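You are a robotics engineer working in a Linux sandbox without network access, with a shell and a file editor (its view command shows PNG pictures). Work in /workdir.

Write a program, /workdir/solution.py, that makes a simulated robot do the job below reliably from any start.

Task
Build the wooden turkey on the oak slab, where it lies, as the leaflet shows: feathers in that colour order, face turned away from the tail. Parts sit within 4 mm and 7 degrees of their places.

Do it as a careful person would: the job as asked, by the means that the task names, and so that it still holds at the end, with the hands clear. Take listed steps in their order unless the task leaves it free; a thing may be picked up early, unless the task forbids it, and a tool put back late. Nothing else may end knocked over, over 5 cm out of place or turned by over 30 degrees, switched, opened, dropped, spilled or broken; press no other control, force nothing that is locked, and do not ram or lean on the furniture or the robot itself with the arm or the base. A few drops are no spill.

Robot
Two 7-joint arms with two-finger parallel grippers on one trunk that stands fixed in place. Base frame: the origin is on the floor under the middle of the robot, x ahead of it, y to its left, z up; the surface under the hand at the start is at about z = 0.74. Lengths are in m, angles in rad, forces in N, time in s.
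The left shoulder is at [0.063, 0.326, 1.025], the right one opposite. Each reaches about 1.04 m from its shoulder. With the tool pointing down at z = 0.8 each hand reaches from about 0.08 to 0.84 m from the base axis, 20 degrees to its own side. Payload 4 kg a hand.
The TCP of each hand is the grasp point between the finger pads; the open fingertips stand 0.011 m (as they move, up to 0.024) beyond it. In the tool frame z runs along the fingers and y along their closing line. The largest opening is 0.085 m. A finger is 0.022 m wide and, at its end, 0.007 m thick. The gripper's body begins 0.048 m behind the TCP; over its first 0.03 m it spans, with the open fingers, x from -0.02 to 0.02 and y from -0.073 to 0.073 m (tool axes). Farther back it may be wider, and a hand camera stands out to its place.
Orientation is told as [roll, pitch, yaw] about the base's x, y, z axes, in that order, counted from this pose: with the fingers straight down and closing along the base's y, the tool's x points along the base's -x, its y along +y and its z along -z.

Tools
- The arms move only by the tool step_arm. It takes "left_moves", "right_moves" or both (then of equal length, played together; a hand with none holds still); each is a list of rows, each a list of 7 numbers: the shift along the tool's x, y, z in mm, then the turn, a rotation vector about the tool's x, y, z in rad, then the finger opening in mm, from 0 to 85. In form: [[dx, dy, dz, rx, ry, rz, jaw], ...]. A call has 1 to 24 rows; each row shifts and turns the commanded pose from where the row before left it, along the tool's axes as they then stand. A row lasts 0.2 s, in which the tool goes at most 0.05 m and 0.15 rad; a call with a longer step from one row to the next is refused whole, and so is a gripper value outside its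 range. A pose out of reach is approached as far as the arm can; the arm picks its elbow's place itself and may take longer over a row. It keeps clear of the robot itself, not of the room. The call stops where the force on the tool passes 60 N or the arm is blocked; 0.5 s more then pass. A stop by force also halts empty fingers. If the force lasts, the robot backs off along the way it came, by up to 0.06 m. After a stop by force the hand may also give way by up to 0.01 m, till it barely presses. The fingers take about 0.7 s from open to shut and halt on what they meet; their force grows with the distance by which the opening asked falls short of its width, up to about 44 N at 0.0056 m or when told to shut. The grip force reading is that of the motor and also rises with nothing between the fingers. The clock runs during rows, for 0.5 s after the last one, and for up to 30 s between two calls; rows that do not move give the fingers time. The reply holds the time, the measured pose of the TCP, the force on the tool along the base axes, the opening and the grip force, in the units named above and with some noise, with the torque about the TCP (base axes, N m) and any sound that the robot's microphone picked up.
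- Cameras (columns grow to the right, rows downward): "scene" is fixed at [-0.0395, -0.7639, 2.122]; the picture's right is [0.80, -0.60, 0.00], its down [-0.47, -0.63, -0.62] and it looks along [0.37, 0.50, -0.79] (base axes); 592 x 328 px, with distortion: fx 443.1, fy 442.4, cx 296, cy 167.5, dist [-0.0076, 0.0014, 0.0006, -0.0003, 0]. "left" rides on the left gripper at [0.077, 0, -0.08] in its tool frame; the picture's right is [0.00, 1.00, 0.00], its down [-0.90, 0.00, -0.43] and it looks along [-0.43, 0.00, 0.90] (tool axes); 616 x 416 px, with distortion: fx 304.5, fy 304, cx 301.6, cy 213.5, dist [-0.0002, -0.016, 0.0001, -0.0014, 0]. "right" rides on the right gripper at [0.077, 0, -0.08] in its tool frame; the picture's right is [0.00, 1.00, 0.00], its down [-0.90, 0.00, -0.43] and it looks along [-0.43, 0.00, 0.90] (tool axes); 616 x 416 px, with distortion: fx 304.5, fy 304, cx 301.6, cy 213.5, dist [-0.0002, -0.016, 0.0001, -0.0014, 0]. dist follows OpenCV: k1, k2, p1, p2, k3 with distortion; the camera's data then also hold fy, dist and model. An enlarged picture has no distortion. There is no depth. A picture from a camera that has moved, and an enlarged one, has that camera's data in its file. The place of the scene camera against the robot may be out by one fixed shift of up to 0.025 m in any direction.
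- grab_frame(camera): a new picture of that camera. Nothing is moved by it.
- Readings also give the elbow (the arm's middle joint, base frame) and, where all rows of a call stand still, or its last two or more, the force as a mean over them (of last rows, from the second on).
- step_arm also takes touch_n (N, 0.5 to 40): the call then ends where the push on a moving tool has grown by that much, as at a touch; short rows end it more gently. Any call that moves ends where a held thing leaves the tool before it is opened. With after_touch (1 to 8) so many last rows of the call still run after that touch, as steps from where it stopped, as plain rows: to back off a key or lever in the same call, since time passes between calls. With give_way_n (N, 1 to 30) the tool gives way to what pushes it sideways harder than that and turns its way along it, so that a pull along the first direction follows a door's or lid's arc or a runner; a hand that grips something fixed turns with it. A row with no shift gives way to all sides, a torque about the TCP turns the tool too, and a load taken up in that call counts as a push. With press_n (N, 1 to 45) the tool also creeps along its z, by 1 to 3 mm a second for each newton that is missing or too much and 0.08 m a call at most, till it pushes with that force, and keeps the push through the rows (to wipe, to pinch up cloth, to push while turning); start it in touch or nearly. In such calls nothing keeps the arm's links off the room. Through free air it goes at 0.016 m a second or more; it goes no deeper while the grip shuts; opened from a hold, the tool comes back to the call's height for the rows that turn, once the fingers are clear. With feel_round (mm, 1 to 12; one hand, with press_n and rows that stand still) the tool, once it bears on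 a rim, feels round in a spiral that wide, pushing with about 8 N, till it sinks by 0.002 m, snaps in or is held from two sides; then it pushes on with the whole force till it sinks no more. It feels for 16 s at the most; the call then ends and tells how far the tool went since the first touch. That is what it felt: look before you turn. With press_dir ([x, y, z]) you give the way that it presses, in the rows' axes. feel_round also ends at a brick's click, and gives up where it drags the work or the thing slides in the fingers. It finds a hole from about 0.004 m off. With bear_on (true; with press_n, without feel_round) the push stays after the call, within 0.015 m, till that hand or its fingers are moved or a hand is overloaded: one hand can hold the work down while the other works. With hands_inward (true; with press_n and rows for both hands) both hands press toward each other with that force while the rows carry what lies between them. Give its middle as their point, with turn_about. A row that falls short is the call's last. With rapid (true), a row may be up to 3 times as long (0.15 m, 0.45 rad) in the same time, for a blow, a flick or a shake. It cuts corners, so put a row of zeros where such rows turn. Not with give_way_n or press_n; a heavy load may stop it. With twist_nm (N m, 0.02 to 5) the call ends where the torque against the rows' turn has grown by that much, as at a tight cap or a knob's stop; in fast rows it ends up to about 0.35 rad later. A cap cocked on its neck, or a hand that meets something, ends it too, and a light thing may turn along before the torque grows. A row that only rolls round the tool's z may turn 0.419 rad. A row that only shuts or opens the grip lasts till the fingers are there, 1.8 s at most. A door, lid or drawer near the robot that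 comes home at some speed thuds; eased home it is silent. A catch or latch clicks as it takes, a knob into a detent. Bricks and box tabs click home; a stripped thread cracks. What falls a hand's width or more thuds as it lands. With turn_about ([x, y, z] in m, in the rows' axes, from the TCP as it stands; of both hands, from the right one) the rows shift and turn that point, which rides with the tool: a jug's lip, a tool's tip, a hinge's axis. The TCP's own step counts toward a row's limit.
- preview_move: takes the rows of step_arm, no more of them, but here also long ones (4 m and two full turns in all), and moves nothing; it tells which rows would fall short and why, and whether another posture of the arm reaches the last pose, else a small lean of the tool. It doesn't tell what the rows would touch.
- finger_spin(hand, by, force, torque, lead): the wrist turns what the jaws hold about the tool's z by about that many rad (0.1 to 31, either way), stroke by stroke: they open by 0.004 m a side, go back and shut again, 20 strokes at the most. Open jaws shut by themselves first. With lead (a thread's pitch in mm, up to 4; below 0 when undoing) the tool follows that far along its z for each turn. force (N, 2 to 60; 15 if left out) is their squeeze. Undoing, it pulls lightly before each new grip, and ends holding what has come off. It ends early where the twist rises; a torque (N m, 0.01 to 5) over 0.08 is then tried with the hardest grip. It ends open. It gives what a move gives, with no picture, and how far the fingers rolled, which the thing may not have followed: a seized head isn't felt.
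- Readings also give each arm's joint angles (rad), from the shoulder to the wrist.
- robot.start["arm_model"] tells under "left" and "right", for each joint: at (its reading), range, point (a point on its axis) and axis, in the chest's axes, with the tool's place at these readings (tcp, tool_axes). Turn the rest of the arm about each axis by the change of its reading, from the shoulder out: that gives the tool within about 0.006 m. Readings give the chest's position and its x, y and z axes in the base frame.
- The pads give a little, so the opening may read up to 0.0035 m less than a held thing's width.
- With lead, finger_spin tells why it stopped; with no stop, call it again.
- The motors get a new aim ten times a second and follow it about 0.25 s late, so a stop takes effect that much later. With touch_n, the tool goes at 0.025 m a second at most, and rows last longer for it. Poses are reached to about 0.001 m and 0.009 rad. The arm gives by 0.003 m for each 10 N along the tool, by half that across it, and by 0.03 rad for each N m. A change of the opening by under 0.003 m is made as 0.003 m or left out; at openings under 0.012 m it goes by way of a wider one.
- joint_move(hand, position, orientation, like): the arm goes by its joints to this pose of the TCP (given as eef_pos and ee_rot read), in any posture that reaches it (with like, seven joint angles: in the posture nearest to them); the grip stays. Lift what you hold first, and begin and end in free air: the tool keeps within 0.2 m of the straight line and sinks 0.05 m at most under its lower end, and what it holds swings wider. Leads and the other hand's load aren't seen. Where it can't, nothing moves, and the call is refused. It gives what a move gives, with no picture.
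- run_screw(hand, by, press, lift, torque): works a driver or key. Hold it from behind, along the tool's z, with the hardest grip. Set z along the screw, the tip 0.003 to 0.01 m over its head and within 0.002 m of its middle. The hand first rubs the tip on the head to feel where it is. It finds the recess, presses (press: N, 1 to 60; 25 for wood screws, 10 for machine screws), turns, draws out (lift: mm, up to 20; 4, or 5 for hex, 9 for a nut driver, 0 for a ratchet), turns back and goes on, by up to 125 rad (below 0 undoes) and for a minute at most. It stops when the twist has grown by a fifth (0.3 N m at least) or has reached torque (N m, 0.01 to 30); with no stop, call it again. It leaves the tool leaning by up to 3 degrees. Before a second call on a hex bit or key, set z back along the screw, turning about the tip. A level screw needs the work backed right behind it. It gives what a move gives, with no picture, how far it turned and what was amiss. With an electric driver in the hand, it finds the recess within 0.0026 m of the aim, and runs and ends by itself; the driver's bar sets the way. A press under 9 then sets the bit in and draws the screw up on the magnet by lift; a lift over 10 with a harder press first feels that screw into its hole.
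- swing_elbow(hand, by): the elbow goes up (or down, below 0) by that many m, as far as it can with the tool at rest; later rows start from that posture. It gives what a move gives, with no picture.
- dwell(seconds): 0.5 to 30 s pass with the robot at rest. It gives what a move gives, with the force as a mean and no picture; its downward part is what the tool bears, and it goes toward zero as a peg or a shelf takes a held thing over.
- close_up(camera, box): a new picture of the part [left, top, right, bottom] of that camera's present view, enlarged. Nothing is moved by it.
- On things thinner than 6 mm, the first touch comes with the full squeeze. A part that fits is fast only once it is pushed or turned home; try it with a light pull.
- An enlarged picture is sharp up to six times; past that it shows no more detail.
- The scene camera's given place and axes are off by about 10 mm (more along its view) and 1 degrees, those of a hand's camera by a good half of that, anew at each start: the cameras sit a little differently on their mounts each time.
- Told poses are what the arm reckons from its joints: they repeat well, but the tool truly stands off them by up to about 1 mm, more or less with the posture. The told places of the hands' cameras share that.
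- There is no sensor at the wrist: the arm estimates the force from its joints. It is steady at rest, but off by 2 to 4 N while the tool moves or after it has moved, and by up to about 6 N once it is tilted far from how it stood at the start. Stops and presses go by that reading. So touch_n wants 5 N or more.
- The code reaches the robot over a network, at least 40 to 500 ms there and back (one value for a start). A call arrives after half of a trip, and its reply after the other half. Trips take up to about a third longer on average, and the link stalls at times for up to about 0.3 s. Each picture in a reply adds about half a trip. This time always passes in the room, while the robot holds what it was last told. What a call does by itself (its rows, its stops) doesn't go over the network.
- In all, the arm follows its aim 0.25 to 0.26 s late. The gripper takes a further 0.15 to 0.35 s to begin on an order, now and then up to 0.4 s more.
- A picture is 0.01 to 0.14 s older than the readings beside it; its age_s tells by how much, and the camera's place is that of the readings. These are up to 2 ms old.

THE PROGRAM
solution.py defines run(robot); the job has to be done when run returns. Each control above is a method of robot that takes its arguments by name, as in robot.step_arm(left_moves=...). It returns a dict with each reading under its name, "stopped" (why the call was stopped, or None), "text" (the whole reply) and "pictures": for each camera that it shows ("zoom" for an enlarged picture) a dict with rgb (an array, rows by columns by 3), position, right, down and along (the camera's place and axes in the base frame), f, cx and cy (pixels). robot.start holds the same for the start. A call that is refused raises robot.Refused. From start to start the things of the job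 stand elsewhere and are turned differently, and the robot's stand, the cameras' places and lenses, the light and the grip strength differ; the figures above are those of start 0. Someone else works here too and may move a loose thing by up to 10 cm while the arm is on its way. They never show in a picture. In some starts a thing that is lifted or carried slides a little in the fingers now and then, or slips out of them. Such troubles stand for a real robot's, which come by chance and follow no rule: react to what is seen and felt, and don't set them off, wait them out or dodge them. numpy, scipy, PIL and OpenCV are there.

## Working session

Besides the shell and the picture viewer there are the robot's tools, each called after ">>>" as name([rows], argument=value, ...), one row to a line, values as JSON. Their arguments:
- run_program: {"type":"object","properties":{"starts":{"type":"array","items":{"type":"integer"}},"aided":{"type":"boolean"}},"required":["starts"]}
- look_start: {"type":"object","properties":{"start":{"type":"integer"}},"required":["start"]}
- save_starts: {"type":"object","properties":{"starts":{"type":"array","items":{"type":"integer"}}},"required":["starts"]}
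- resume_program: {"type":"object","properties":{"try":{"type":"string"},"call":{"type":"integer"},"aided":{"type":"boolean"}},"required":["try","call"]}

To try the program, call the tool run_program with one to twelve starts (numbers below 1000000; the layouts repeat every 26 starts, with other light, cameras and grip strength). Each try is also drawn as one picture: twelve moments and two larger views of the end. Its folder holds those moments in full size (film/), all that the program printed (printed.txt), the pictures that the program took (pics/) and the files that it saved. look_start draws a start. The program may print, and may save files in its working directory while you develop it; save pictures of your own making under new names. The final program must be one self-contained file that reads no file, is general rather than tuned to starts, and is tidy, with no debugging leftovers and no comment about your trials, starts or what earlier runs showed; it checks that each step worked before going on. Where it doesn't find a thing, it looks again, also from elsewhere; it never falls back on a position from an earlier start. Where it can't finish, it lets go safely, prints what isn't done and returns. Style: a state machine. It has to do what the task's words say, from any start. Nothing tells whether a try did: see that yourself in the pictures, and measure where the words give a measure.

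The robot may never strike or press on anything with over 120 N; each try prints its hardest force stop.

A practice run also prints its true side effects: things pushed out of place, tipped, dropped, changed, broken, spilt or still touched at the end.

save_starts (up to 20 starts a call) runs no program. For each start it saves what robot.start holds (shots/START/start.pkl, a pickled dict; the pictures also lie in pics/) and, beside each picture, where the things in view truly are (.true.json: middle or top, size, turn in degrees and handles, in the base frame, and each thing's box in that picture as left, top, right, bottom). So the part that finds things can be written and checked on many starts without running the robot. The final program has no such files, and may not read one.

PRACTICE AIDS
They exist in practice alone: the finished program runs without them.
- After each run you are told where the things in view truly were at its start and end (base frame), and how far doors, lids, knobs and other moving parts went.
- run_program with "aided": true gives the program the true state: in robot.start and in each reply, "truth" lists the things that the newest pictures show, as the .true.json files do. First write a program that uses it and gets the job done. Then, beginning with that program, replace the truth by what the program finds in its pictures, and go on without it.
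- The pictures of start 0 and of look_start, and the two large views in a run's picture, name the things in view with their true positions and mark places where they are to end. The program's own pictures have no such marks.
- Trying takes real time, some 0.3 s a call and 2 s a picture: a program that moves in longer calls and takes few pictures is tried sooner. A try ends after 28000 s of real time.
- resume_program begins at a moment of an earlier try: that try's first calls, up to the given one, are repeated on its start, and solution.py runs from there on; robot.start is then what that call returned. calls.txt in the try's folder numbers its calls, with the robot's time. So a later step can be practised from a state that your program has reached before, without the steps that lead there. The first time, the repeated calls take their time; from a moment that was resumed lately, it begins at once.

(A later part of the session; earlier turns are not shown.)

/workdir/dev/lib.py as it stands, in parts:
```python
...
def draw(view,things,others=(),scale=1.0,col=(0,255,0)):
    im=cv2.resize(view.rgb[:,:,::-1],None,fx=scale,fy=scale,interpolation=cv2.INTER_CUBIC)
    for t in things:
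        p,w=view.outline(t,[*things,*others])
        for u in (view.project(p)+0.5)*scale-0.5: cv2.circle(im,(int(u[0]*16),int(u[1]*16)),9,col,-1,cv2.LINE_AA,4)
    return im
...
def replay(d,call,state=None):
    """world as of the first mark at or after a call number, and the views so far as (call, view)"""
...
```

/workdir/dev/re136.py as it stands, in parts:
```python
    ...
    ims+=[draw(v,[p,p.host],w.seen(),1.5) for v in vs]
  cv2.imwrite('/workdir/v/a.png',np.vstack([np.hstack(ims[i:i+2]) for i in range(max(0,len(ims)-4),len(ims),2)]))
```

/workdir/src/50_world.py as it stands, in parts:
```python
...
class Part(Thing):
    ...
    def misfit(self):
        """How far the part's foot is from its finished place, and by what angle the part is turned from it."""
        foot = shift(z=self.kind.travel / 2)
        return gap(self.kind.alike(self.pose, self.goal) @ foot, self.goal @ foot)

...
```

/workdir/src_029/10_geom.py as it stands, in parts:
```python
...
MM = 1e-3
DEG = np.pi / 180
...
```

>>> run_program(starts=[160,164,165,166,167,168,169,170,171,172,173,174])

```text
start 160: the program ran to its end; ended at 2066 s after 851 calls; force stops 0; side effects: none; picture: runs/031_start160/film.png
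truly, at the start (base frame, m): tail holder middle [0.75, -0.135, 0.807], turned -90.0 degrees; red feather middle [0.533, 0.415, 0.804], turned -90.0 degrees; orange feather middle [0.653, 0.295, 0.804], turned -90.0 degrees; yellow feather middle [0.533, 0.355, 0.804], turned -90.0 degrees; green feather middle [0.653, 0.415, 0.804], turned -90.0 degrees; yellow feather middle [0.653, 0.475, 0.804], turned -90.0 degrees; orange feather middle [0.533, 0.295, 0.804], turned -90.0 degrees; red feather middle [0.653, 0.355, 0.804], turned -90.0 degrees; turkey body middle [0.582, -0.099, 0.796], turned 51.0 degrees; turkey wing middle [0.645, -0.11, 0.789], turned -90.0 degrees; turkey wing middle [0.645, -0.175, 0.789], turned -90.0 degrees; turkey head middle [0.795, -0.048, 0.757], turned -98.0 degrees; turkey hat middle [0.741, 0.231, 0.762], turned -61.0 degrees; wooden pumpkin middle [0.728, 0.117, 0.768], turned 129.0 degrees; oak slab middle [0.59, 0.125, 0.771], turned -90.0 degrees
truly, at the end (base frame, m): tail holder middle [0.63, 0.124, 0.821], turned -90.0 degrees; red feather middle [0.63, 0.04, 0.866], turned -90.0 degrees; orange feather middle [0.631, 0.188, 0.892], turned -90.0 degrees; yellow feather middle [0.63, 0.09, 0.91], turned -90.0 degrees; green feather middle [0.629, 0.124, 0.916], turned -90.0 degrees; yellow feather middle [0.631, 0.159, 0.91], turned -90.0 degrees; orange feather middle [0.63, 0.061, 0.892], turned -90.0 degrees; red feather middle [0.63, 0.209, 0.866], turned -90.0 degrees; turkey body middle [0.568, 0.124, 0.811], turned -90.0 degrees; turkey wing middle [0.569, 0.183, 0.842], turned 90.0 degrees; turkey wing middle [0.568, 0.066, 0.842], turned -90.0 degrees; turkey head middle [0.562, 0.124, 0.882], turned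 -90.0 degrees; turkey hat middle [0.568, 0.124, 0.927], turned -80.0 degrees; wooden pumpkin middle [0.562, 0.05, 0.8], turned 113.0 degrees; oak slab middle [0.59, 0.125, 0.771], turned -90.0 degrees
aim: the tail and its place are not clearly seen
pick: no way to bring the body to its place
pick: no way to bring the head to its place
pick: the head is not where it was
pick: the fingers shut to 16.4 mm on the head
pick: the head is not where it was
pick: the fingers shut to 0.0 mm on the head
hand_over: the fingers shut to 15.6 mm on the head
pick: the wing is not where it was
seated 14 sim 2066 calls 851 wall 3934 cpu 671

start 164: the program ran to its end; ended at 1135 s after 584 calls; force stops 0; side effects: none; picture: runs/031_start164/film.png
truly, at the start (base frame, m): tail holder middle [0.75, -0.285, 0.807], turned -90.0 degrees; red feather middle [0.533, 0.265, 0.804], turned -90.0 degrees; orange feather middle [0.653, 0.145, 0.804], turned -90.0 degrees; yellow feather middle [0.533, 0.205, 0.804], turned -90.0 degrees; green feather middle [0.653, 0.265, 0.804], turned -90.0 degrees; yellow feather middle [0.653, 0.325, 0.804], turned -90.0 degrees; orange feather middle [0.533, 0.145, 0.804], turned -90.0 degrees; red feather middle [0.653, 0.205, 0.804], turned -90.0 degrees; turkey body middle [0.553, -0.421, 0.788], turned 32.0 degrees; turkey wing middle [0.645, -0.26, 0.789], turned -90.0 degrees; turkey wing middle [0.645, -0.325, 0.789], turned -90.0 degrees; turkey head middle [0.635, -0.199, 0.758], turned 25.0 degrees; turkey hat middle [0.714, 0.001, 0.762], turned 175.0 degrees; wooden pumpkin middle [0.748, -0.065, 0.768], turned 10.0 degrees; oak slab middle [0.59, -0.025, 0.771], turned -90.0 degrees; turkey board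 middle [0.635, -0.025, 0.753], turned -90.0 degrees
truly, at the end (base frame, m): tail holder middle [0.63, -0.026, 0.821], turned -90.0 degrees; red feather middle [0.63, -0.11, 0.866], turned 90.0 degrees; orange feather middle [0.63, 0.038, 0.892], turned -90.0 degrees; yellow feather middle [0.63, -0.06, 0.91], turned -90.0 degrees; green feather middle [0.628, -0.026, 0.916], turned -90.0 degrees; yellow feather middle [0.63, 0.009, 0.91], turned -90.0 degrees; orange feather middle [0.63, -0.089, 0.892], turned -90.0 degrees; red feather middle [0.63, 0.059, 0.866], turned -90.0 degrees; turkey body middle [0.568, -0.026, 0.811], turned 89.0 degrees; turkey wing middle [0.569, 0.033, 0.842], turned -90.0 degrees; turkey wing middle [0.567, -0.084, 0.842], turned -91.0 degrees; turkey head middle [0.562, -0.026, 0.882], turned -91.0 degrees; turkey hat middle [0.569, -0.026, 0.927], turned 137.0 degrees; wooden pumpkin middle [0.562, -0.099, 0.8], turned -81.0 degrees
pick: the pumpkin is not where it was
seated 14 sim 1135 calls 584 wall 2866 cpu 406

start 165: the program ran to its end; ended at 1099 s after 556 calls; force stops 0; side effects: none; picture: runs/031_start165/film.png
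truly, at the start (base frame, m): tail holder middle [0.75, -0.235, 0.807], turned -90.0 degrees; red feather middle [0.533, 0.315, 0.804], turned -90.0 degrees; orange feather middle [0.653, 0.195, 0.804], turned -90.0 degrees; yellow feather middle [0.533, 0.255, 0.804], turned -90.0 degrees; green feather middle [0.653, 0.315, 0.804], turned -90.0 degrees; yellow feather middle [0.653, 0.375, 0.804], turned -90.0 degrees; orange feather middle [0.533, 0.195, 0.804], turned -90.0 degrees; red feather middle [0.653, 0.255, 0.804], turned -90.0 degrees; turkey body middle [0.352, -0.171, 0.788], turned 106.0 degrees; turkey wing middle [0.645, -0.21, 0.789], turned -90.0 degrees; turkey wing middle [0.645, -0.275, 0.789], turned -90.0 degrees; turkey head middle [0.698, -0.366, 0.757], turned -177.0 degrees; turkey hat middle [0.773, 0.028, 0.762], turned -8.0 degrees; wooden pumpkin middle [0.715, 0.015, 0.768], turned -174.0 degrees; oak slab middle [0.59, 0.025, 0.771], turned -90.0 degrees; turkey board middle [0.635, 0.025, 0.753], turned -90.0 degrees
truly, at the end (base frame, m): tail holder middle [0.63, 0.025, 0.821], turned -90.0 degrees; red feather middle [0.631, -0.06, 0.866], turned 90.0 degrees; orange feather middle [0.631, 0.088, 0.892], turned -90.0 degrees; yellow feather middle [0.63, -0.01, 0.91], turned -90.0 degrees; green feather middle [0.631, 0.025, 0.916], turned -90.0 degrees; yellow feather middle [0.629, 0.059, 0.91], turned -90.0 degrees; orange feather middle [0.63, -0.039, 0.892], turned -90.0 degrees; red feather middle [0.631, 0.109, 0.866], turned -90.0 degrees; turkey body middle [0.568, 0.025, 0.811], turned 89.0 degrees; turkey wing middle [0.57, 0.083, 0.842], turned -91.0 degrees; turkey wing middle [0.567, -0.034, 0.842],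 turned -91.0 degrees; turkey head middle [0.562, 0.025, 0.882], turned -92.0 degrees; turkey hat middle [0.568, 0.025, 0.927], turned 27.0 degrees; wooden pumpkin middle [0.563, -0.049, 0.8], turned 165.0 degrees
seated 14 sim 1099 calls 556 wall 2772 cpu 375

start 166: the program ran to its end; ended at 1175 s after 563 calls; force stops 0; side effects: none; picture: runs/031_start166/film.png
truly, at the start (base frame, m): tail holder middle [0.75, -0.235, 0.807], turned -90.0 degrees; red feather middle [0.533, 0.315, 0.804], turned -90.0 degrees; orange feather middle [0.653, 0.195, 0.804], turned -90.0 degrees; yellow feather middle [0.533, 0.255, 0.804], turned -90.0 degrees; green feather middle [0.653, 0.315, 0.804], turned -90.0 degrees; yellow feather middle [0.653, 0.375, 0.804], turned -90.0 degrees; orange feather middle [0.533, 0.195, 0.804], turned -90.0 degrees; red feather middle [0.653, 0.255, 0.804], turned -90.0 degrees; turkey body middle [0.364, -0.12, 0.788], turned -156.0 degrees; turkey wing middle [0.645, -0.21, 0.789], turned -90.0 degrees; turkey wing middle [0.645, -0.275, 0.789], turned -90.0 degrees; turkey head middle [0.835, -0.302, 0.75], turned -5.0 degrees; turkey hat middle [0.748, 0.029, 0.762], turned 24.0 degrees; wooden pumpkin middle [0.735, -0.063, 0.768], turned 56.0 degrees; oak slab middle [0.59, 0.025, 0.771], turned -90.0 degrees; turkey board middle [0.635, 0.025, 0.753], turned -90.0 degrees
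truly, at the end (base frame, m): tail holder middle [0.63, 0.025, 0.821], turned -90.0 degrees; red feather middle [0.63, -0.059, 0.866], turned 90.0 degrees; orange feather middle [0.63, 0.088, 0.892], turned -90.0 degrees; yellow feather middle [0.63, -0.01, 0.91], turned -90.0 degrees; green feather middle [0.628, 0.025, 0.916], turned -90.0 degrees; yellow feather middle [0.63, 0.06, 0.91], turned -90.0 degrees; orange feather middle [0.63, -0.038, 0.892], turned -90.0 degrees; red feather middle [0.629, 0.109, 0.866], turned -90.0 degrees; turkey body middle [0.568, 0.025, 0.811], turned -90.0 degrees; turkey wing middle [0.567, 0.084, 0.842], turned -90.0 degrees; turkey wing middle [0.567, -0.034, 0.842], turned -90.0 degrees; turkey head middle [0.561, 0.025, 0.882], turned -90.0 degrees; turkey hat middle [0.568, 0.024, 0.927], turned 9.0 degrees; wooden pumpkin middle [0.562, -0.048, 0.8], turned 47.0 degrees
seated 14 sim 1175 calls 563 wall 2977 cpu 425

start 167: the program ran to its end; ended at 1080 s after 529 calls; force stops 0; side effects: none; picture: runs/031_start167/film.png
truly, at the start (base frame, m): tail holder middle [0.75, -0.235, 0.807], turned -90.0 degrees; red feather middle [0.533, 0.315, 0.804], turned -90.0 degrees; orange feather middle [0.653, 0.195, 0.804], turned -90.0 degrees; yellow feather middle [0.533, 0.255, 0.804], turned -90.0 degrees; green feather middle [0.653, 0.315, 0.804], turned -90.0 degrees; yellow feather middle [0.653, 0.375, 0.804], turned -90.0 degrees; orange feather middle [0.533, 0.195, 0.804], turned -90.0 degrees; red feather middle [0.653, 0.255, 0.804], turned -90.0 degrees; turkey body middle [0.616, -0.151, 0.796], turned -179.0 degrees; turkey wing middle [0.645, -0.21, 0.789], turned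 -90.0 degrees; turkey wing middle [0.645, -0.275, 0.789], turned -90.0 degrees; turkey head middle [0.631, -0.378, 0.75], turned 93.0 degrees; turkey hat middle [0.733, 0.129, 0.762], turned -141.0 degrees; wooden pumpkin middle [0.776, 0.003, 0.768], turned 92.0 degrees; oak slab middle [0.59, 0.025, 0.771], turned -90.0 degrees; turkey board middle [0.635, 0.025, 0.753], turned -90.0 degrees
truly, at the end (base frame, m): tail holder middle [0.63, 0.025, 0.821], turned -90.0 degrees; red feather middle [0.63, -0.06, 0.866], turned 90.0 degrees; orange feather middle [0.629, 0.088, 0.892], turned -90.0 degrees; yellow feather middle [0.63, -0.01, 0.91], turned -90.0 degrees; green feather middle [0.63, 0.024, 0.916], turned -90.0 degrees; yellow feather middle [0.63, 0.059, 0.91], turned -90.0 degrees; orange feather middle [0.63, -0.039, 0.892], turned -90.0 degrees; red feather middle [0.629, 0.109, 0.866], turned -90.0 degrees; turkey body middle [0.568, 0.025, 0.811], turned -91.0 degrees; turkey wing middle [0.569, 0.083, 0.842], turned -91.0 degrees; turkey wing middle [0.567, -0.034, 0.842], turned -91.0 degrees; turkey head middle [0.562, 0.025, 0.882], turned -92.0 degrees; turkey hat middle [0.568, 0.024, 0.927], turned -160.0 degrees; wooden pumpkin middle [0.562, -0.049, 0.8], turned 106.0 degrees
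seated 14 sim 1080 calls 529 wall 2491 cpu 351

start 168: the program ran to its end; ended at 1406 s after 659 calls; force stops 0; side effects: none; picture: runs/031_start168/film.png
truly, at the start (base frame, m): tail holder middle [0.75, -0.235, 0.807], turned -90.0 degrees; red feather middle [0.533, 0.315, 0.804], turned -90.0 degrees; orange feather middle [0.653, 0.195, 0.804], turned -90.0 degrees; yellow feather middle [0.533, 0.255, 0.804], turned -90.0 degrees; green feather middle [0.653, 0.315, 0.804], turned -90.0 degrees; yellow feather middle [0.653, 0.375, 0.804], turned -90.0 degrees; orange feather middle [0.533, 0.195, 0.804], turned -90.0 degrees; red feather middle [0.653, 0.255, 0.804], turned -90.0 degrees; turkey body middle [0.539, -0.241, 0.796], turned -36.0 degrees; turkey wing middle [0.645, -0.21, 0.789], turned -90.0 degrees; turkey wing middle [0.645, -0.275, 0.789], turned -90.0 degrees; turkey head middle [0.601, -0.388, 0.75], turned -152.0 degrees; turkey hat middle [0.746, 0.126, 0.762], turned -172.0 degrees; wooden pumpkin middle [0.762, -0.019, 0.768], turned -18.0 degrees; oak slab middle [0.59, 0.025, 0.771], turned -90.0 degrees; turkey board middle [0.635, 0.025, 0.753], turned -90.0 degrees
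truly, at the end (base frame, m): tail holder middle [0.631, 0.025, 0.821], turned -90.0 degrees; red feather middle [0.632, -0.059, 0.866], turned 90.0 degrees; orange feather middle [0.631, 0.089, 0.892], turned -90.0 degrees; yellow feather middle [0.629, -0.009, 0.91], turned -90.0 degrees; green feather middle [0.632, 0.025, 0.916], turned -90.0 degrees; yellow feather middle [0.629, 0.06, 0.91], turned -90.0 degrees; orange feather middle [0.631, -0.038, 0.892], turned -90.0 degrees; red feather middle [0.631, 0.11, 0.866], turned -90.0 degrees; turkey body middle [0.568, 0.025, 0.811], turned 90.0 degrees; turkey wing middle [0.568, 0.084, 0.842], turned -90.0 degrees; turkey wing middle [0.568, -0.034, 0.842], turned -90.0 degrees; turkey head middle [0.562, 0.025, 0.882], turned -90.0 degrees; turkey hat middle [0.569, 0.025, 0.927], turned 178.0 degrees; wooden pumpkin middle [0.563, -0.049, 0.8], turned -19.0 degrees
seated 14 sim 1406 calls 659 wall 3246 cpu 472

start 169: the program ran to its end; ended at 1226 s after 560 calls; force stops 0; side effects: none; picture: runs/031_start169/film.png
truly, at the start (base frame, m): tail holder middle [0.75, -0.235, 0.807], turned -90.0 degrees; red feather middle [0.533, 0.315, 0.804], turned -90.0 degrees; orange feather middle [0.653, 0.195, 0.804], turned -90.0 degrees; yellow feather middle [0.533, 0.255, 0.804], turned -90.0 degrees; green feather middle [0.653, 0.315, 0.804], turned -90.0 degrees; yellow feather middle [0.653, 0.375, 0.804], turned -90.0 degrees; orange feather middle [0.533, 0.195, 0.804], turned -90.0 degrees; red feather middle [0.653, 0.255, 0.804], turned -90.0 degrees; turkey body middle [0.301, -0.104, 0.788], turned 107.0 degrees; turkey wing middle [0.645, -0.21, 0.789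], turned -90.0 degrees; turkey wing middle [0.645, -0.275, 0.789], turned -90.0 degrees; turkey head middle [0.684, -0.212, 0.762], turned 117.0 degrees; turkey hat middle [0.721, 0.054, 0.762], turned 101.0 degrees; wooden pumpkin middle [0.744, -0.077, 0.768], turned 152.0 degrees; oak slab middle [0.59, 0.025, 0.771], turned -90.0 degrees; turkey board middle [0.635, 0.025, 0.753], turned -90.0 degrees
truly, at the end (base frame, m): tail holder middle [0.63, 0.025, 0.821], turned -90.0 degrees; red feather middle [0.63, -0.06, 0.866], turned 90.0 degrees; orange feather middle [0.63, 0.088, 0.892], turned -90.0 degrees; yellow feather middle [0.631, -0.01, 0.91], turned -90.0 degrees; green feather middle [0.629, 0.025, 0.916], turned -90.0 degrees; yellow feather middle [0.63, 0.059, 0.91], turned -90.0 degrees; orange feather middle [0.632, -0.039, 0.892], turned -90.0 degrees; red feather middle [0.629, 0.109, 0.866], turned -90.0 degrees; turkey body middle [0.568, 0.025, 0.811], turned -90.0 degrees; turkey wing middle [0.568, 0.083, 0.842], turned -90.0 degrees; turkey wing middle [0.568, -0.034, 0.842], turned -90.0 degrees; turkey head middle [0.562, 0.025, 0.882], turned -90.0 degrees; turkey hat middle [0.568, 0.025, 0.927], turned 87.0 degrees; wooden pumpkin middle [0.562, -0.049, 0.8], turned 164.0 degrees
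seated 14 sim 1226 calls 560 wall 2942 cpu 411

start 170: the program ran to its end; ended at 1102 s after 537 calls; force stops 0; side effects: none; picture: runs/031_start170/film.png
truly, at the start (base frame, m): tail holder middle [0.75, -0.285, 0.807], turned -90.0 degrees; red feather middle [0.533, 0.265, 0.804], turned -90.0 degrees; orange feather middle [0.653, 0.145, 0.804], turned -90.0 degrees; yellow feather middle [0.533, 0.205, 0.804], turned -90.0 degrees; green feather middle [0.653, 0.265, 0.804], turned -90.0 degrees; yellow feather middle [0.653, 0.325, 0.804], turned -90.0 degrees; orange feather middle [0.533, 0.145, 0.804], turned -90.0 degrees; red feather middle [0.653, 0.205, 0.804], turned -90.0 degrees; turkey body middle [0.416, -0.172, 0.788], turned -1.0 degrees; turkey wing middle [0.645, -0.26, 0.789], turned -90.0 degrees; turkey wing middle [0.645, -0.325, 0.789], turned -90.0 degrees; turkey head middle [0.55, -0.444, 0.754], turned -109.0 degrees; turkey hat middle [0.771, 0.071, 0.762], turned 42.0 degrees; wooden pumpkin middle [0.734, -0.105, 0.768], turned 59.0 degrees; oak slab middle [0.59, -0.025, 0.771], turned -90.0 degrees; turkey board middle [0.635, -0.025, 0.753], turned -90.0 degrees
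truly, at the end (base frame, m): tail holder middle [0.63, -0.026, 0.821], turned -90.0 degrees; red feather middle [0.63, -0.11, 0.866], turned 90.0 degrees; orange feather middle [0.63, 0.038, 0.892], turned -90.0 degrees; yellow feather middle [0.63, -0.06, 0.91], turned -90.0 degrees; green feather middle [0.63, -0.026, 0.916], turned -90.0 degrees; yellow feather middle [0.63, 0.009, 0.91], turned -90.0 degrees; orange feather middle [0.631, -0.089, 0.892], turned -90.0 degrees; red feather middle [0.631, 0.059, 0.866], turned -90.0 degrees; turkey body middle [0.568, -0.025, 0.811], turned 89.0 degrees; turkey wing middle [0.57, 0.033, 0.842], turned -91.0 degrees; turkey wing middle [0.567, -0.084, 0.842], turned -91.0 degrees; turkey head middle [0.561, -0.025, 0.882], turned -91.0 degrees; turkey hat middle [0.567, -0.025, 0.927], turned 38.0 degrees; wooden pumpkin middle [0.562, -0.099, 0.8], turned 46.0 degrees
seated 14 sim 1102 calls 537 wall 2917 cpu 426

start 171: the program ran to its end; ended at 1165 s after 621 calls; force stops 0; side effects: none; picture: runs/031_start171/film.png
truly, at the start (base frame, m): tail holder middle [0.75, -0.235, 0.807], turned -90.0 degrees; red feather middle [0.533, 0.315, 0.804], turned -90.0 degrees; orange feather middle [0.653, 0.195, 0.804], turned -90.0 degrees; yellow feather middle [0.533, 0.255, 0.804], turned -90.0 degrees; green feather middle [0.653, 0.315, 0.804], turned -90.0 degrees; yellow feather middle [0.653, 0.375, 0.804], turned -90.0 degrees; orange feather middle [0.533, 0.195, 0.804], turned -90.0 degrees; red feather middle [0.653, 0.255, 0.804], turned -90.0 degrees; turkey body middle [0.368, -0.141, 0.788], turned -61.0 degrees; turkey wing middle [0.645, -0.21, 0.789], turned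 -90.0 degrees; turkey wing middle [0.645, -0.275, 0.789], turned -90.0 degrees; turkey head middle [0.874, -0.231, 0.75], turned -78.0 degrees; turkey hat middle [0.741, 0.128, 0.762], turned 116.0 degrees; wooden pumpkin middle [0.749, -0.076, 0.768], turned -164.0 degrees; oak slab middle [0.59, 0.025, 0.771], turned -90.0 degrees; turkey board middle [0.635, 0.025, 0.753], turned -90.0 degrees
truly, at the end (base frame, m): tail holder middle [0.63, 0.025, 0.821], turned -90.0 degrees; red feather middle [0.631, -0.059, 0.866], turned 90.0 degrees; orange feather middle [0.63, 0.088, 0.892], turned -90.0 degrees; yellow feather middle [0.63, -0.01, 0.91], turned -90.0 degrees; green feather middle [0.63, 0.025, 0.916], turned -90.0 degrees; yellow feather middle [0.63, 0.06, 0.91], turned -90.0 degrees; orange feather middle [0.63, -0.038, 0.892], turned -90.0 degrees; red feather middle [0.63, 0.109, 0.866], turned -90.0 degrees; turkey body middle [0.568, 0.025, 0.811], turned -90.0 degrees; turkey wing middle [0.568, 0.084, 0.842], turned -90.0 degrees; turkey wing middle [0.567, -0.034, 0.842], turned -90.0 degrees; turkey head middle [0.562, 0.025, 0.882], turned -90.0 degrees; turkey hat middle [0.568, 0.025, 0.927], turned 100.0 degrees; wooden pumpkin middle [0.563, -0.049, 0.8], turned 178.0 degrees
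carry: the pumpkin slipped out of the right hand
  refused joint_move it found no way there; nothing moved
seated 14 sim 1166 calls 621 wall 2947 cpu 421

start 172: the program ran to its end; ended at 1332 s after 551 calls; force stops 0; side effects: none; picture: runs/031_start172/film.png
truly, at the start (base frame, m): tail holder middle [0.75, -0.235, 0.807], turned -90.0 degrees; red feather middle [0.533, 0.315, 0.804], turned -90.0 degrees; orange feather middle [0.653, 0.195, 0.804], turned -90.0 degrees; yellow feather middle [0.533, 0.255, 0.804], turned -90.0 degrees; green feather middle [0.653, 0.315, 0.804], turned -90.0 degrees; yellow feather middle [0.653, 0.375, 0.804], turned -90.0 degrees; orange feather middle [0.533, 0.195, 0.804], turned -90.0 degrees; red feather middle [0.653, 0.255, 0.804], turned -90.0 degrees; turkey body middle [0.405, -0.149, 0.788], turned 18.0 degrees; turkey wing middle [0.645, -0.21, 0.789], turned -90.0 degrees; turkey wing middle [0.645, -0.275, 0.789], turned -90.0 degrees; turkey head middle [0.6, -0.269, 0.758], turned -15.0 degrees; turkey hat middle [0.74, 0.085, 0.762], turned -90.0 degrees; wooden pumpkin middle [0.757, 0.002, 0.768], turned -45.0 degrees; oak slab middle [0.59, 0.025, 0.771], turned -90.0 degrees; turkey board middle [0.635, 0.025, 0.753], turned -90.0 degrees
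truly, at the end (base frame, m): tail holder middle [0.63, 0.025, 0.821], turned -90.0 degrees; red feather middle [0.63, -0.06, 0.866], turned 90.0 degrees; orange feather middle [0.63, 0.088, 0.892], turned 90.0 degrees; yellow feather middle [0.63, -0.01, 0.91], turned -90.0 degrees; green feather middle [0.63, 0.024, 0.916], turned -92.0 degrees; yellow feather middle [0.631, 0.059, 0.91], turned -90.0 degrees; orange feather middle [0.631, -0.039, 0.892], turned -90.0 degrees; red feather middle [0.63, 0.109, 0.866], turned -90.0 degrees; turkey body middle [0.568, 0.025, 0.811], turned -90.0 degrees; turkey wing middle [0.568, 0.083, 0.842], turned -90.0 degrees; turkey wing middle [0.568, -0.034, 0.842], turned -90.0 degrees; turkey head middle [0.562, 0.024, 0.882], turned -90.0 degrees; turkey hat middle [0.568, 0.025, 0.927], turned -93.0 degrees; wooden pumpkin middle [0.562, -0.049, 0.8], turned -52.0 degrees
seated 14 sim 1331 calls 551 wall 3101 cpu 421

start 173: the program ran to its end; ended at 1433 s after 695 calls; force stops 0; side effects: none; picture: runs/031_start173/film.png
truly, at the start (base frame, m): tail holder middle [0.75, -0.235, 0.807], turned -90.0 degrees; red feather middle [0.533, 0.315, 0.804], turned -90.0 degrees; orange feather middle [0.653, 0.195, 0.804], turned -90.0 degrees; yellow feather middle [0.533, 0.255, 0.804], turned -90.0 degrees; green feather middle [0.653, 0.315, 0.804], turned -90.0 degrees; yellow feather middle [0.653, 0.375, 0.804], turned -90.0 degrees; orange feather middle [0.533, 0.195, 0.804], turned -90.0 degrees; red feather middle [0.653, 0.255, 0.804], turned -90.0 degrees; turkey body middle [0.61, -0.162, 0.785], turned -118.0 degrees; turkey wing middle [0.648, -0.213, 0.789], turned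 -91.0 degrees; turkey wing middle [0.645, -0.275, 0.789], turned -90.0 degrees; turkey head middle [0.855, -0.293, 0.75], turned -33.0 degrees; turkey hat middle [0.767, 0.079, 0.762], turned -165.0 degrees; wooden pumpkin middle [0.74, -0.035, 0.768], turned -90.0 degrees; oak slab middle [0.59, 0.025, 0.771], turned -90.0 degrees; turkey board middle [0.635, 0.025, 0.753], turned -90.0 degrees
truly, at the end (base frame, m): tail holder middle [0.63, 0.025, 0.821], turned -90.0 degrees; red feather middle [0.631, -0.059, 0.866], turned 90.0 degrees; orange feather middle [0.63, 0.088, 0.892], turned 90.0 degrees; yellow feather middle [0.63, -0.01, 0.91], turned -90.0 degrees; green feather middle [0.63, 0.025, 0.916], turned -90.0 degrees; yellow feather middle [0.63, 0.06, 0.91], turned -90.0 degrees; orange feather middle [0.63, -0.038, 0.892], turned -90.0 degrees; red feather middle [0.63, 0.109, 0.866], turned -90.0 degrees; turkey body middle [0.568, 0.025, 0.811], turned 90.0 degrees; turkey wing middle [0.567, 0.084, 0.842], turned -90.0 degrees; turkey wing middle [0.568, -0.034, 0.842], turned -90.0 degrees; turkey head middle [0.562, 0.025, 0.882], turned -90.0 degrees; turkey hat middle [0.568, 0.024, 0.927], turned -152.0 degrees; wooden pumpkin middle [0.563, -0.048, 0.8], turned -102.0 degrees
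pick: the red feather is not where it was
seated 14 sim 1433 calls 695 wall 3580 cpu 564

start 174: the program ran to its end; ended at 1152 s after 578 calls; force stops 0; side effects: none; picture: runs/031_start174/film.png
truly, at the start (base frame, m): tail holder middle [0.75, -0.185, 0.807], turned -90.0 degrees; red feather middle [0.533, 0.365, 0.804], turned -90.0 degrees; orange feather middle [0.653, 0.245, 0.804], turned -90.0 degrees; yellow feather middle [0.533, 0.305, 0.804], turned -90.0 degrees; green feather middle [0.653, 0.365, 0.804], turned -90.0 degrees; yellow feather middle [0.653, 0.425, 0.804], turned -90.0 degrees; orange feather middle [0.533, 0.245, 0.804], turned -90.0 degrees; red feather middle [0.653, 0.305, 0.804], turned -90.0 degrees; turkey body middle [0.708, -0.348, 0.788], turned -75.0 degrees; turkey wing middle [0.645, -0.16, 0.789], turned -90.0 degrees; turkey wing middle [0.645, -0.225, 0.789], turned -90.0 degrees; turkey head middle [0.735, -0.056, 0.758], turned -170.0 degrees; turkey hat middle [0.771, 0.12, 0.762], turned -104.0 degrees; wooden pumpkin middle [0.708, 0.021, 0.768], turned 2.0 degrees; oak slab middle [0.59, 0.075, 0.771], turned -90.0 degrees; turkey board middle [0.635, 0.075, 0.753], turned -90.0 degrees
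truly, at the end (base frame, m): tail holder middle [0.631, 0.075, 0.821], turned -90.0 degrees; red feather middle [0.631, -0.01, 0.866], turned 90.0 degrees; orange feather middle [0.63, 0.138, 0.892], turned -90.0 degrees; yellow feather middle [0.63, 0.04, 0.91], turned -90.0 degrees; green feather middle [0.631, 0.075, 0.916], turned -90.0 degrees; yellow feather middle [0.631, 0.109, 0.91], turned -90.0 degrees; orange feather middle [0.63, 0.011, 0.892], turned -90.0 degrees; red feather middle [0.63, 0.159, 0.866], turned -90.0 degrees; turkey body middle [0.568, 0.075, 0.811], turned 90.0 degrees; turkey wing middle [0.569, 0.133, 0.842], turned -90.0 degrees; turkey wing middle [0.568, 0.016, 0.842], turned -90.0 degrees; turkey head middle [0.562, 0.074, 0.882], turned -91.0 degrees; turkey hat middle [0.569, 0.074, 0.927], turned -119.0 degrees; wooden pumpkin middle [0.563, 0.001, 0.8], turned -30.0 degrees
carry: the head slipped out of the left hand
seated 14 sim 1152 calls 578 wall 2905 cpu 425
```

```bash
cd /workdir; grep -n "TROUBLE" -B3 runs/031_start160/trace.txt | head -12 | cut -c1-170; awk '/PICK head/{f=1} f' runs/031_start160/trace.txt | grep -v "identify\|before push\|park\|CHOOSE\|RECOVER\|CHECK_BOARD" | cut -c1-175 | head -120
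```

```text
25-   joint[53] [0.93 0.96] tip [-0.78 -1.82 36.77] rot [ 0.03 -0.26 -0.24] part [ 0.03 -0.52 -0.45 -0.08 -0.08 -0.01] host [1.27 1.03 1.11]
26-   hold [0.6435593602369957, 0.9478439573264037] 0.68 moved(tool axes) [-0.42  0.33  2.41  0.55  3.11  0.41]
27-   joint[57] [0.64 0.95] tip [-1.67  5.44  8.2 ] rot [ 2.7   0.47 -0.36] part [-0.84  6.39 -0.74  3.11  0.67 -0.1 ] host [0.18 0.16 0.34]
28:  TROUBLE AIM the tail and its place are not clearly seen
--
212-   joint[318] [0.96 0.9 ] tip [  0.1   -0.56 -18.44] rot [-2.48 -0.47 -1.18] part [-0.54 -1.67 -0.03 -2.62 -0.24  0.25] host [-0.24 -1.14  0.47]
213-[318|593s] CHOOSE red feather
214-[318|593s] PICK body
215:  TROUBLE PICK no way to bring the body to its place
--
344-   joint[516] [0.77 0.87] tip [ -0.11  -0.29 -19.65] rot [-1.12  0.98 -0.35] part [-1.84 -3.11 -2.36 -4.1   1.63 -1.19] host [ 0.21 -0.86 -0.42]
345-[516|1054s] CHOOSE wing
[516|1054s] PICK head
  TROUBLE PICK no way to bring the head to its place
[520|1074s] LOCATE head
   examine head [803.43 -48.09 766.63] True [ 0.01 -0.97  0.23]
[528|1104s] PICK head
  TROUBLE PICK the head is not where it was
[534|1130s] LOCATE head
   examine head [793.74 -50.3  777.49] True [ 0.   -0.97  0.23]
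[540|1147s] PICK head
   take left w34 c23.8 at[-18.59 -26.91  51.35] z[ 0.44  0.79 -0.42] dir [ 0.4  -0.27 -0.87] corr [-3.82 -2.81 -0.79  0.9   0.63 -0.04] open 58
  TROUBLE PICK the fingers shut to 16.4 mm on the head
[550|1180s] LOCATE head
   examine head [561.15 125.81 880.76] False [-0.01 -0.97  0.24]
   examine head [793.35 -27.84 763.69] True [ 0.85 -0.53 -0.03]
[562|1230s] PICK head
  TROUBLE PICK the head is not where it was
[568|1261s] LOCATE head
   examine head [560.5  123.12 880.88] False [ 0.83 -0.56 -0.04]
   examine head [798.62 -41.82 766.5 ] True [ 0.85 -0.53 -0.03]
[587|1329s] PICK head
   take left w17 c12.5 at[  7.8  -36.31  38.66] z[-0.32  0.94  0.16] dir [ 0.64  0.06 -0.77] corr [ 1.78  2.57 -0.65 -0.05 -0.11  0.21] open 29
  TROUBLE PICK the fingers shut to 0.0 mm on the head
[599|1370s] LOCATE head
   examine head [560.78 125.29 880.76] False [ 0.85 -0.53 -0.03]
   examine head [799.16  31.48 766.56] False [ 0.85 -0.53 -0.03]
   examine head [ 407.46 -106.95  755.47] False [ 0.85 -0.53 -0.03]
   examine head [800.58 -47.02 766.56] True [ 0.82 -0.53  0.2 ]
[630|1484s] PICK head
   take left w20 c17.7 at[  6.36 -32.35  64.84] z[-0.21  0.96  0.18] dir [ 0.73  0.22 -0.65] corr [ 2.55  1.6  -1.97  0.23  0.42  0.5 ] open 32
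     opening 18.4 F [0.8 0.9 0. ] err [-2.78 -3.39 -1.71  0.54 -0.07 -0.48]
[639|1513s] DECIDE head
   hold [0.9055097569412929] 0.93 moved(tool axes) [ 3.47 -9.89  2.88 -9.81  1.96 18.76]
[640|1513s] HAND_OVER head
   hold [0.8660122966458982] 0.89 moved(tool axes) [ 0.88 -1.71 -1.16  0.38 -0.65  0.63]
   take right w6 c3.8 at[ 0.   17.5  12.69] z[ 0.   -0.97 -0.26] dir [ 0.21  0.98 -0.07] corr [ 0.17  1.15  0.98  0.28  0.92 -0.64] open 26
  TROUBLE HAND_OVER the fingers shut to 15.6 mm on the head
[652|1549s] DECIDE head
   hold [0.8294808166284553] 0.86 moved(tool axes) [-1.68  0.77 -0.43  0.13  1.69  0.34]
[653|1549s] HAND_OVER head
   hold [0.8941603625862674] 0.92 moved(tool axes) [-1.87 -1.8   0.8  -0.18 -1.13  0.07]
   take right w6 c4.0 at[ 0.   18.12  8.  ] z[-0. -1. -0.] dir [0.09 0.99 0.12] corr [ 2.89 -2.53 -1.76 -0.08 -1.08  0.08] open 26
     opening 6.0 F [-2.3 -1.1 -3.6] err [-0.38  0.49  0.06 -0.13  0.02 -0.27]
[664|1571s] DECIDE head
   hold [0.9052142944023952] 0.93 moved(tool axes) [-0.11  0.18 -0.06  0.31 -0.27 -0.11]
[665|1571s] HAND_OVER head
   hold [0.9150859724426242] 0.93 moved(tool axes) [-3.48 -1.87 -0.13  0.01  0.08  0.24]
   take left w41 c1.5 at[ 0.    0.   67.38] z[ 0.  0. -1.] dir [-0.47 -0.33 -0.82] corr [ 1.2   0.1   3.03 -0.21  0.22  0.23] open 61
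     opening 40.8 F [1.4 1.6 2.8] err [ 0.32  0.51  0.48 -0.01  0.04 -0.19]
[676|1594s] DECIDE head
   hold [0.935582550898933] 0.95 moved(tool axes) [-1.   -0.19 -0.1  -0.08  0.31  0.22]
[677|1594s] CARRY head
   place left dir [-0.01  0.   -1.  ] watch [-0.4   0.86 -0.32]
[680|1607s] AIM head
   hold [0.9347337162139882, 0.9286765291241612] 0.95 moved(tool axes) [-0.92  0.23 -0.04  0.15 -0.23 -0.2 ]
   joint[682] [0.93 0.93] tip [-0.05  0.17 38.94] rot [0.23 0.59 0.52] part [-1.19 -0.06  0.05  0.15  0.23  0.2 ] host [-0.95 -0.46 -1.01]
   hold [0.9307074958521873, 0.8886633318908971] 0.94 moved(tool axes) [ 0.4  -0.16 -0.3  -0.05  0.02  0.01]
   joint[686] [0.93 0.89] tip [ 0.75 -0.18  9.6 ] rot [-0.14 -0.52  0.25] part [ 0.42  0.1   0.29 -0.05 -0.02 -0.01] host [-0.32  0.2   0.  ]
   hold [0.9377250469283033, 0.879481686803216] 0.95 moved(tool axes) [ 0.05  0.3  -0.1   0.1  -0.01 -0.09]
   joint[690] [0.94 0.88] tip [-0.54 -0.35  3.71] rot [ 0.22  0.08 -0.13] part [ 0.04 -0.18  0.1   0.1   0.01  0.09] host [ 0.15 -0.32  0.1 ]
[690|1619s] INSERT head
   push 4.5 None tip [-0.1  -0.32 -4.49] F [-0.3  -0.21  1.2 ]
   push 20.0 None tip [ -0.26  -0.23 -17.39] F [-1.12  0.88  5.2 ]
   hold [0.7982277874227587, 0.8099545910403049] 0.83 moved(tool axes) [ 2.16 -0.56  0.82  2.28 -0.1   1.01]
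   joint[698] [0.8  0.81] tip [ -0.73   1.85 -17.78] rot [ 2.89  0.37 -0.59] part [ 2.06  3.23 -0.75  2.28  0.11 -1.02] host [ 2.82  0.62 -0.33]
[698|1632s] RELEASE head
   joint[703] [0.92 0.88] tip [  0.13  -0.45 -17.59] rot [1.02 0.36 0.01] part [-1.55 -3.03  0.88 -2.1  -0.01  1.02] host [-2.31 -1.16  0.54]
[703|1642s] PICK hat
   take left w28 c0.0 at[ 0.    0.   32.42] z[ 0.  0. -1.] dir [-0.  0. -1.] corr [ 1.63 -0.24 -0.6  -0.35  0.21 -0.55] open 52
     opening 26.4 F [0.3 1.  0.2] err [ 0.69  0.31 -0.13  0.    0.11 -0.29]
[711|1679s] DECIDE hat
   hold [0.8589277410820146] 0.88 moved(tool axes) [-3.06 -0.5   2.59  0.62 -0.36 -0.38]
[712|1679s] CARRY hat
   place left dir [ 0.01 -0.01 -1.  ] watch [-0.42  0.9  -0.13]
[713|1696s] AIM hat
   hold [0.8935421422824621, 0.9203632718670086] 0.91 moved(tool axes) [ 2.19  2.09 -2.97 -0.17 -0.4  30.37]
   joint[715] [0.89 0.92] tip [ 2.68 -0.96 40.67] rot [ 0.32 -0.13  0.  ] part [ 3.04 -0.23  3.01  0.1   0.05 -0.  ] host [-0.04 -0.11 -0.16]
   hold [0.8919163462737284, 0.9159815688041677] 0.91 moved(tool axes) [-0.2   0.7  -0.32  0.03  0.08  0.24]
   joint[719] [0.89 0.92] tip [ 0.76 -0.06  8.88] rot [-0.14  0.06  0.  ] part [-0.16 -0.67  0.33  0.04 -0.09  0.  ] host [-0.28 -0.07 -0.  ]
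   hold [0.8799913371722705, 0.9121187821018448] 0.9 moved(tool axes) [ 0.65 -0.84  0.14 -0.01  0.08  0.06]
   joint[723] [0.88 0.91] tip [0.52 1.13 3.46] rot [ 0.36 -0.2   0.  ] part [ 0.7   0.83 -0.15 -0.01 -0.08 -0.  ] host [ 0.14 -0.01  0.27]
[723|1709s] INSERT hat
   push 4.5 None tip [-0.54  0.2  -4.45] F [1.   0.11 0.6 ]
   push 13.5 None tip [ -0.54  -0.13 -11.75] F [-0.81 -0.69  2.7 ]
   hold [0.8991288095876006, 0.9157494289332556] 0.92 moved(tool axes) [-0.44  0.26  0.18 -0.04  0.23  0.11]
   joint[733] [0.9  0.92] tip [ -0.13  -0.48 -12.11] rot [-0.25  0.19  0.  ] part [-0.31 -0.29 -0.18 -0.04 -0.23  0.  ] host [-0.    0.13  0.19]
[733|1721s] RELEASE hat
   joint[738] [0.92 0.89] tip [ -0.22  -0.28 -12.08] rot [-0.17 -0.24 -0.  ] part [ 1.01  0.69 -0.12  0.11  0.17 -0.  ] host [ 0.03  0.32 -0.15]
[738|1727s] INSPECT None
[744|1746s] LOCATE None
   examine wing [ 363.72 -269.9   755.61] False [0.02 0.93 0.37]
   examine wing [ 818.42 -497.6   778.81] False [0.02 0.93 0.37]
   examine wing [582.71  73.77 795.45] False [0.02 0.93 0.37]
   examine wing [ 273.59 -343.29  755.61] False [0.02 0.93 0.37]
   examine wing [ 641.35 -562.78  769.61] False [0.02 0.93 0.37]
   examine wing [ 462.2  -281.06  792.81] False [0.02 0.93 0.37]
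   examine wing [ 645.21 -305.86  755.61] False [0.02 0.93 0.37]
   examine wing [445.98 -92.56 755.61] False [0.02 0.93 0.37]
   examine wing [588.22 108.26 818.65] True [ 0.1  -0.17  0.98]
[797|1900s] PICK red feather
   take left w6 c0.0 at[ 0.    0.   91.12] z[ 0.  0. -1.] dir [-0.01 -0.89 -0.45] corr [ 2.69  1.89  0.43 -0.33 -0.47 -2.59] open 30
     opening 6.0 F [1.4 3.7 2.4] err [ 0.38  0.59 -0.13 -0.1  -0.17 -0.1 ]
[806|1935s] DECIDE red feather
   hold [0.9496704718968139] 0.96 moved(tool axes) [ 0.72 -0.61 -0.08  0.07 -0.01 -1.45]
[807|1935s] CARRY red feather
   place left dir [-0.01 -0.87 -0.5 ] watch [ 0.7   0.02 -0.71]
[810|1947s] AIM red feather
   hold [0.9504039250561748, 0.9296299657957167] 0.96 moved(tool axes) [-0.46 -0.89 -1.51 -0.25  0.85  2.78]
   joint[812] [0.95 0.93] tip [ 1.   -0.1  36.21] rot [ 0.85  0.23 -3.38] part [-0.43  0.95  1.52  0.86 -0.28 -2.78] host [-0.39  1.18 -0.69]
   hold [0.9324212198638326, 0.8876886753575236] 0.95 moved(tool axes) [ 0.36  0.03 -1.77 -0.16  0.1  -0.05]
   joint[816] [0.93 0.89] tip [-0.03  0.18  8.44] rot [ 0.08 -0.01  0.03] part [ 0.25  0.55  1.76  0.1  -0.15  0.06] host [0.03 1.87 0.28]
   hold [0.920498029159121, 0.8893616611633811] 0.94 moved(tool axes) [ 0.26 -0.09  0.14  0.08 -0.09 -0.07]
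   joint[820] [0.92 0.89] tip [ 0.33 -0.14  4.34] rot [-0.42 -0.4  -0.17] part [-0.22  0.12 -0.14 -0.09  0.08  0.07] host [-0.09  0.25 -0.2 ]
[820|1959s] INSERT red feather
   push 4.5 None tip [-0.04 -0.46 -3.79] F [ 0.01  1.37 -0.22]
   push 20.5 None tip [  0.51  -0.86 -19.19] F [-0.79  0.33  4.33]
   hold [0.9055469955172125, 0.8904956459134409] 0.93 moved(tool axes) [ 0.4   1.01 -0.95  0.46 -1.12 -2.51]
   joint[826] [0.91 0.89] tip [  0.2   -0.65 -18.37] rot [-1.02  0.21  2.75] part [ 0.31 -1.36  0.96 -1.12  0.48  2.51] host [ 0.27 -1.    1.61]
[826|1971s] RELEASE red feather
   joint[831] [0.94 0.89] tip [  0.28  -0.37 -18.84] rot [-2.87 -0.5  -0.95] part [ 0.    1.31 -1.27 -1.69 -0.73 -3.66] host [ 0.04 -0.08 -1.49]
[831|1977s] PICK wing
```

```bash
cd /workdir; awk '/\[831/{f=1} f' runs/031_start160/trace.txt | grep -v "identify\|before push\|park\|CHOOSE\|RECOVER\|CHECK_BOARD" | cut -c1-150 | head -20; for d in runs/027_* runs/031_*; do echo -n "$(basename $d):$(grep -c INSPECT $d/trace.txt) "; done; cat > dev/insp.py <<'EOF'
from lib import *
d,c=sys.argv[1],int(sys.argv[2])
w0,_,_=replay(d,c,'INSPECT'); w,V,S=replay(d,c+1,'CHOOSE')
for p,q in zip(w.parts,w0.parts): print(p.name,p.known,p.seated,np.array(p.misfit())/(MM,DEG),'before',np.array(q.misfit())/(MM,DEG))
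vs=[v for k,v in V.items() if k>c][:2]
cv2.imwrite('/workdir/v/a.png',np.hstack([draw(v,[w.slab,*w.parts],scale=1.2) for v in vs]))
EOF
./py dev/insp.py 031_start160 738
```

```text
   joint[831] [0.94 0.89] tip [  0.28  -0.37 -18.84] rot [-2.87 -0.5  -0.95] part [ 0.    1.31 -1.27 -1.69 -0.73 -3.66] host [ 0.04 -0.08 -1.49]
[831|1977s] PICK wing
  TROUBLE PICK the wing is not where it was
[839|2028s] LOCATE wing
   examine wing [565.88  65.51 841.32] True [-0.02  0.93  0.37]
[845|2047s] INSPECT None
027_start140:1 027_start141:1 027_start142:1 027_start143:1 027_start144:1 027_start145:1 027_start146:1 027_start147:1 027_start148:1 027_start149:1 027_start150:1 027_start151:0 031_start160:2 031_start164:1 031_start165:1 031_start166:1 031_start167:1 031_start168:1 031_start169:1 031_start170:1 031_start171:1 031_start172:1 031_start173:1 031_start174:1 tail True True [0.89 0.46] before [7.79 0.77]
red feather True True [0.79 3.03] before [4.38 3.16]
orange feather True True [0.71 2.82] before [3.95 3.09]
yellow feather True True [0.49 2.68] before [3.69 2.99]
green feather True True [0.6 1. ] before [2.99 1.15]
yellow feather True True [0.45 2.97] before [2.04 2.4 ]
orange feather True True [0.12 2.93] before [1.08 2.67]
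red feather True False [4.18 3.47] before [0.57 2.78]
body True True [0.84 0.6 ] before [1.37 1.03]
pumpkin True True [0.87 0.13] before [0.69 0.57]
wing False False [9.21 3.58] before [5.09 3.09]
wing True True [0.42 2.92] before [1.67 1.14]
head True True [0.91 0.54] before [1.13 1.29]
hat True True [0.72 0.71] before [0.37 0.29]
```

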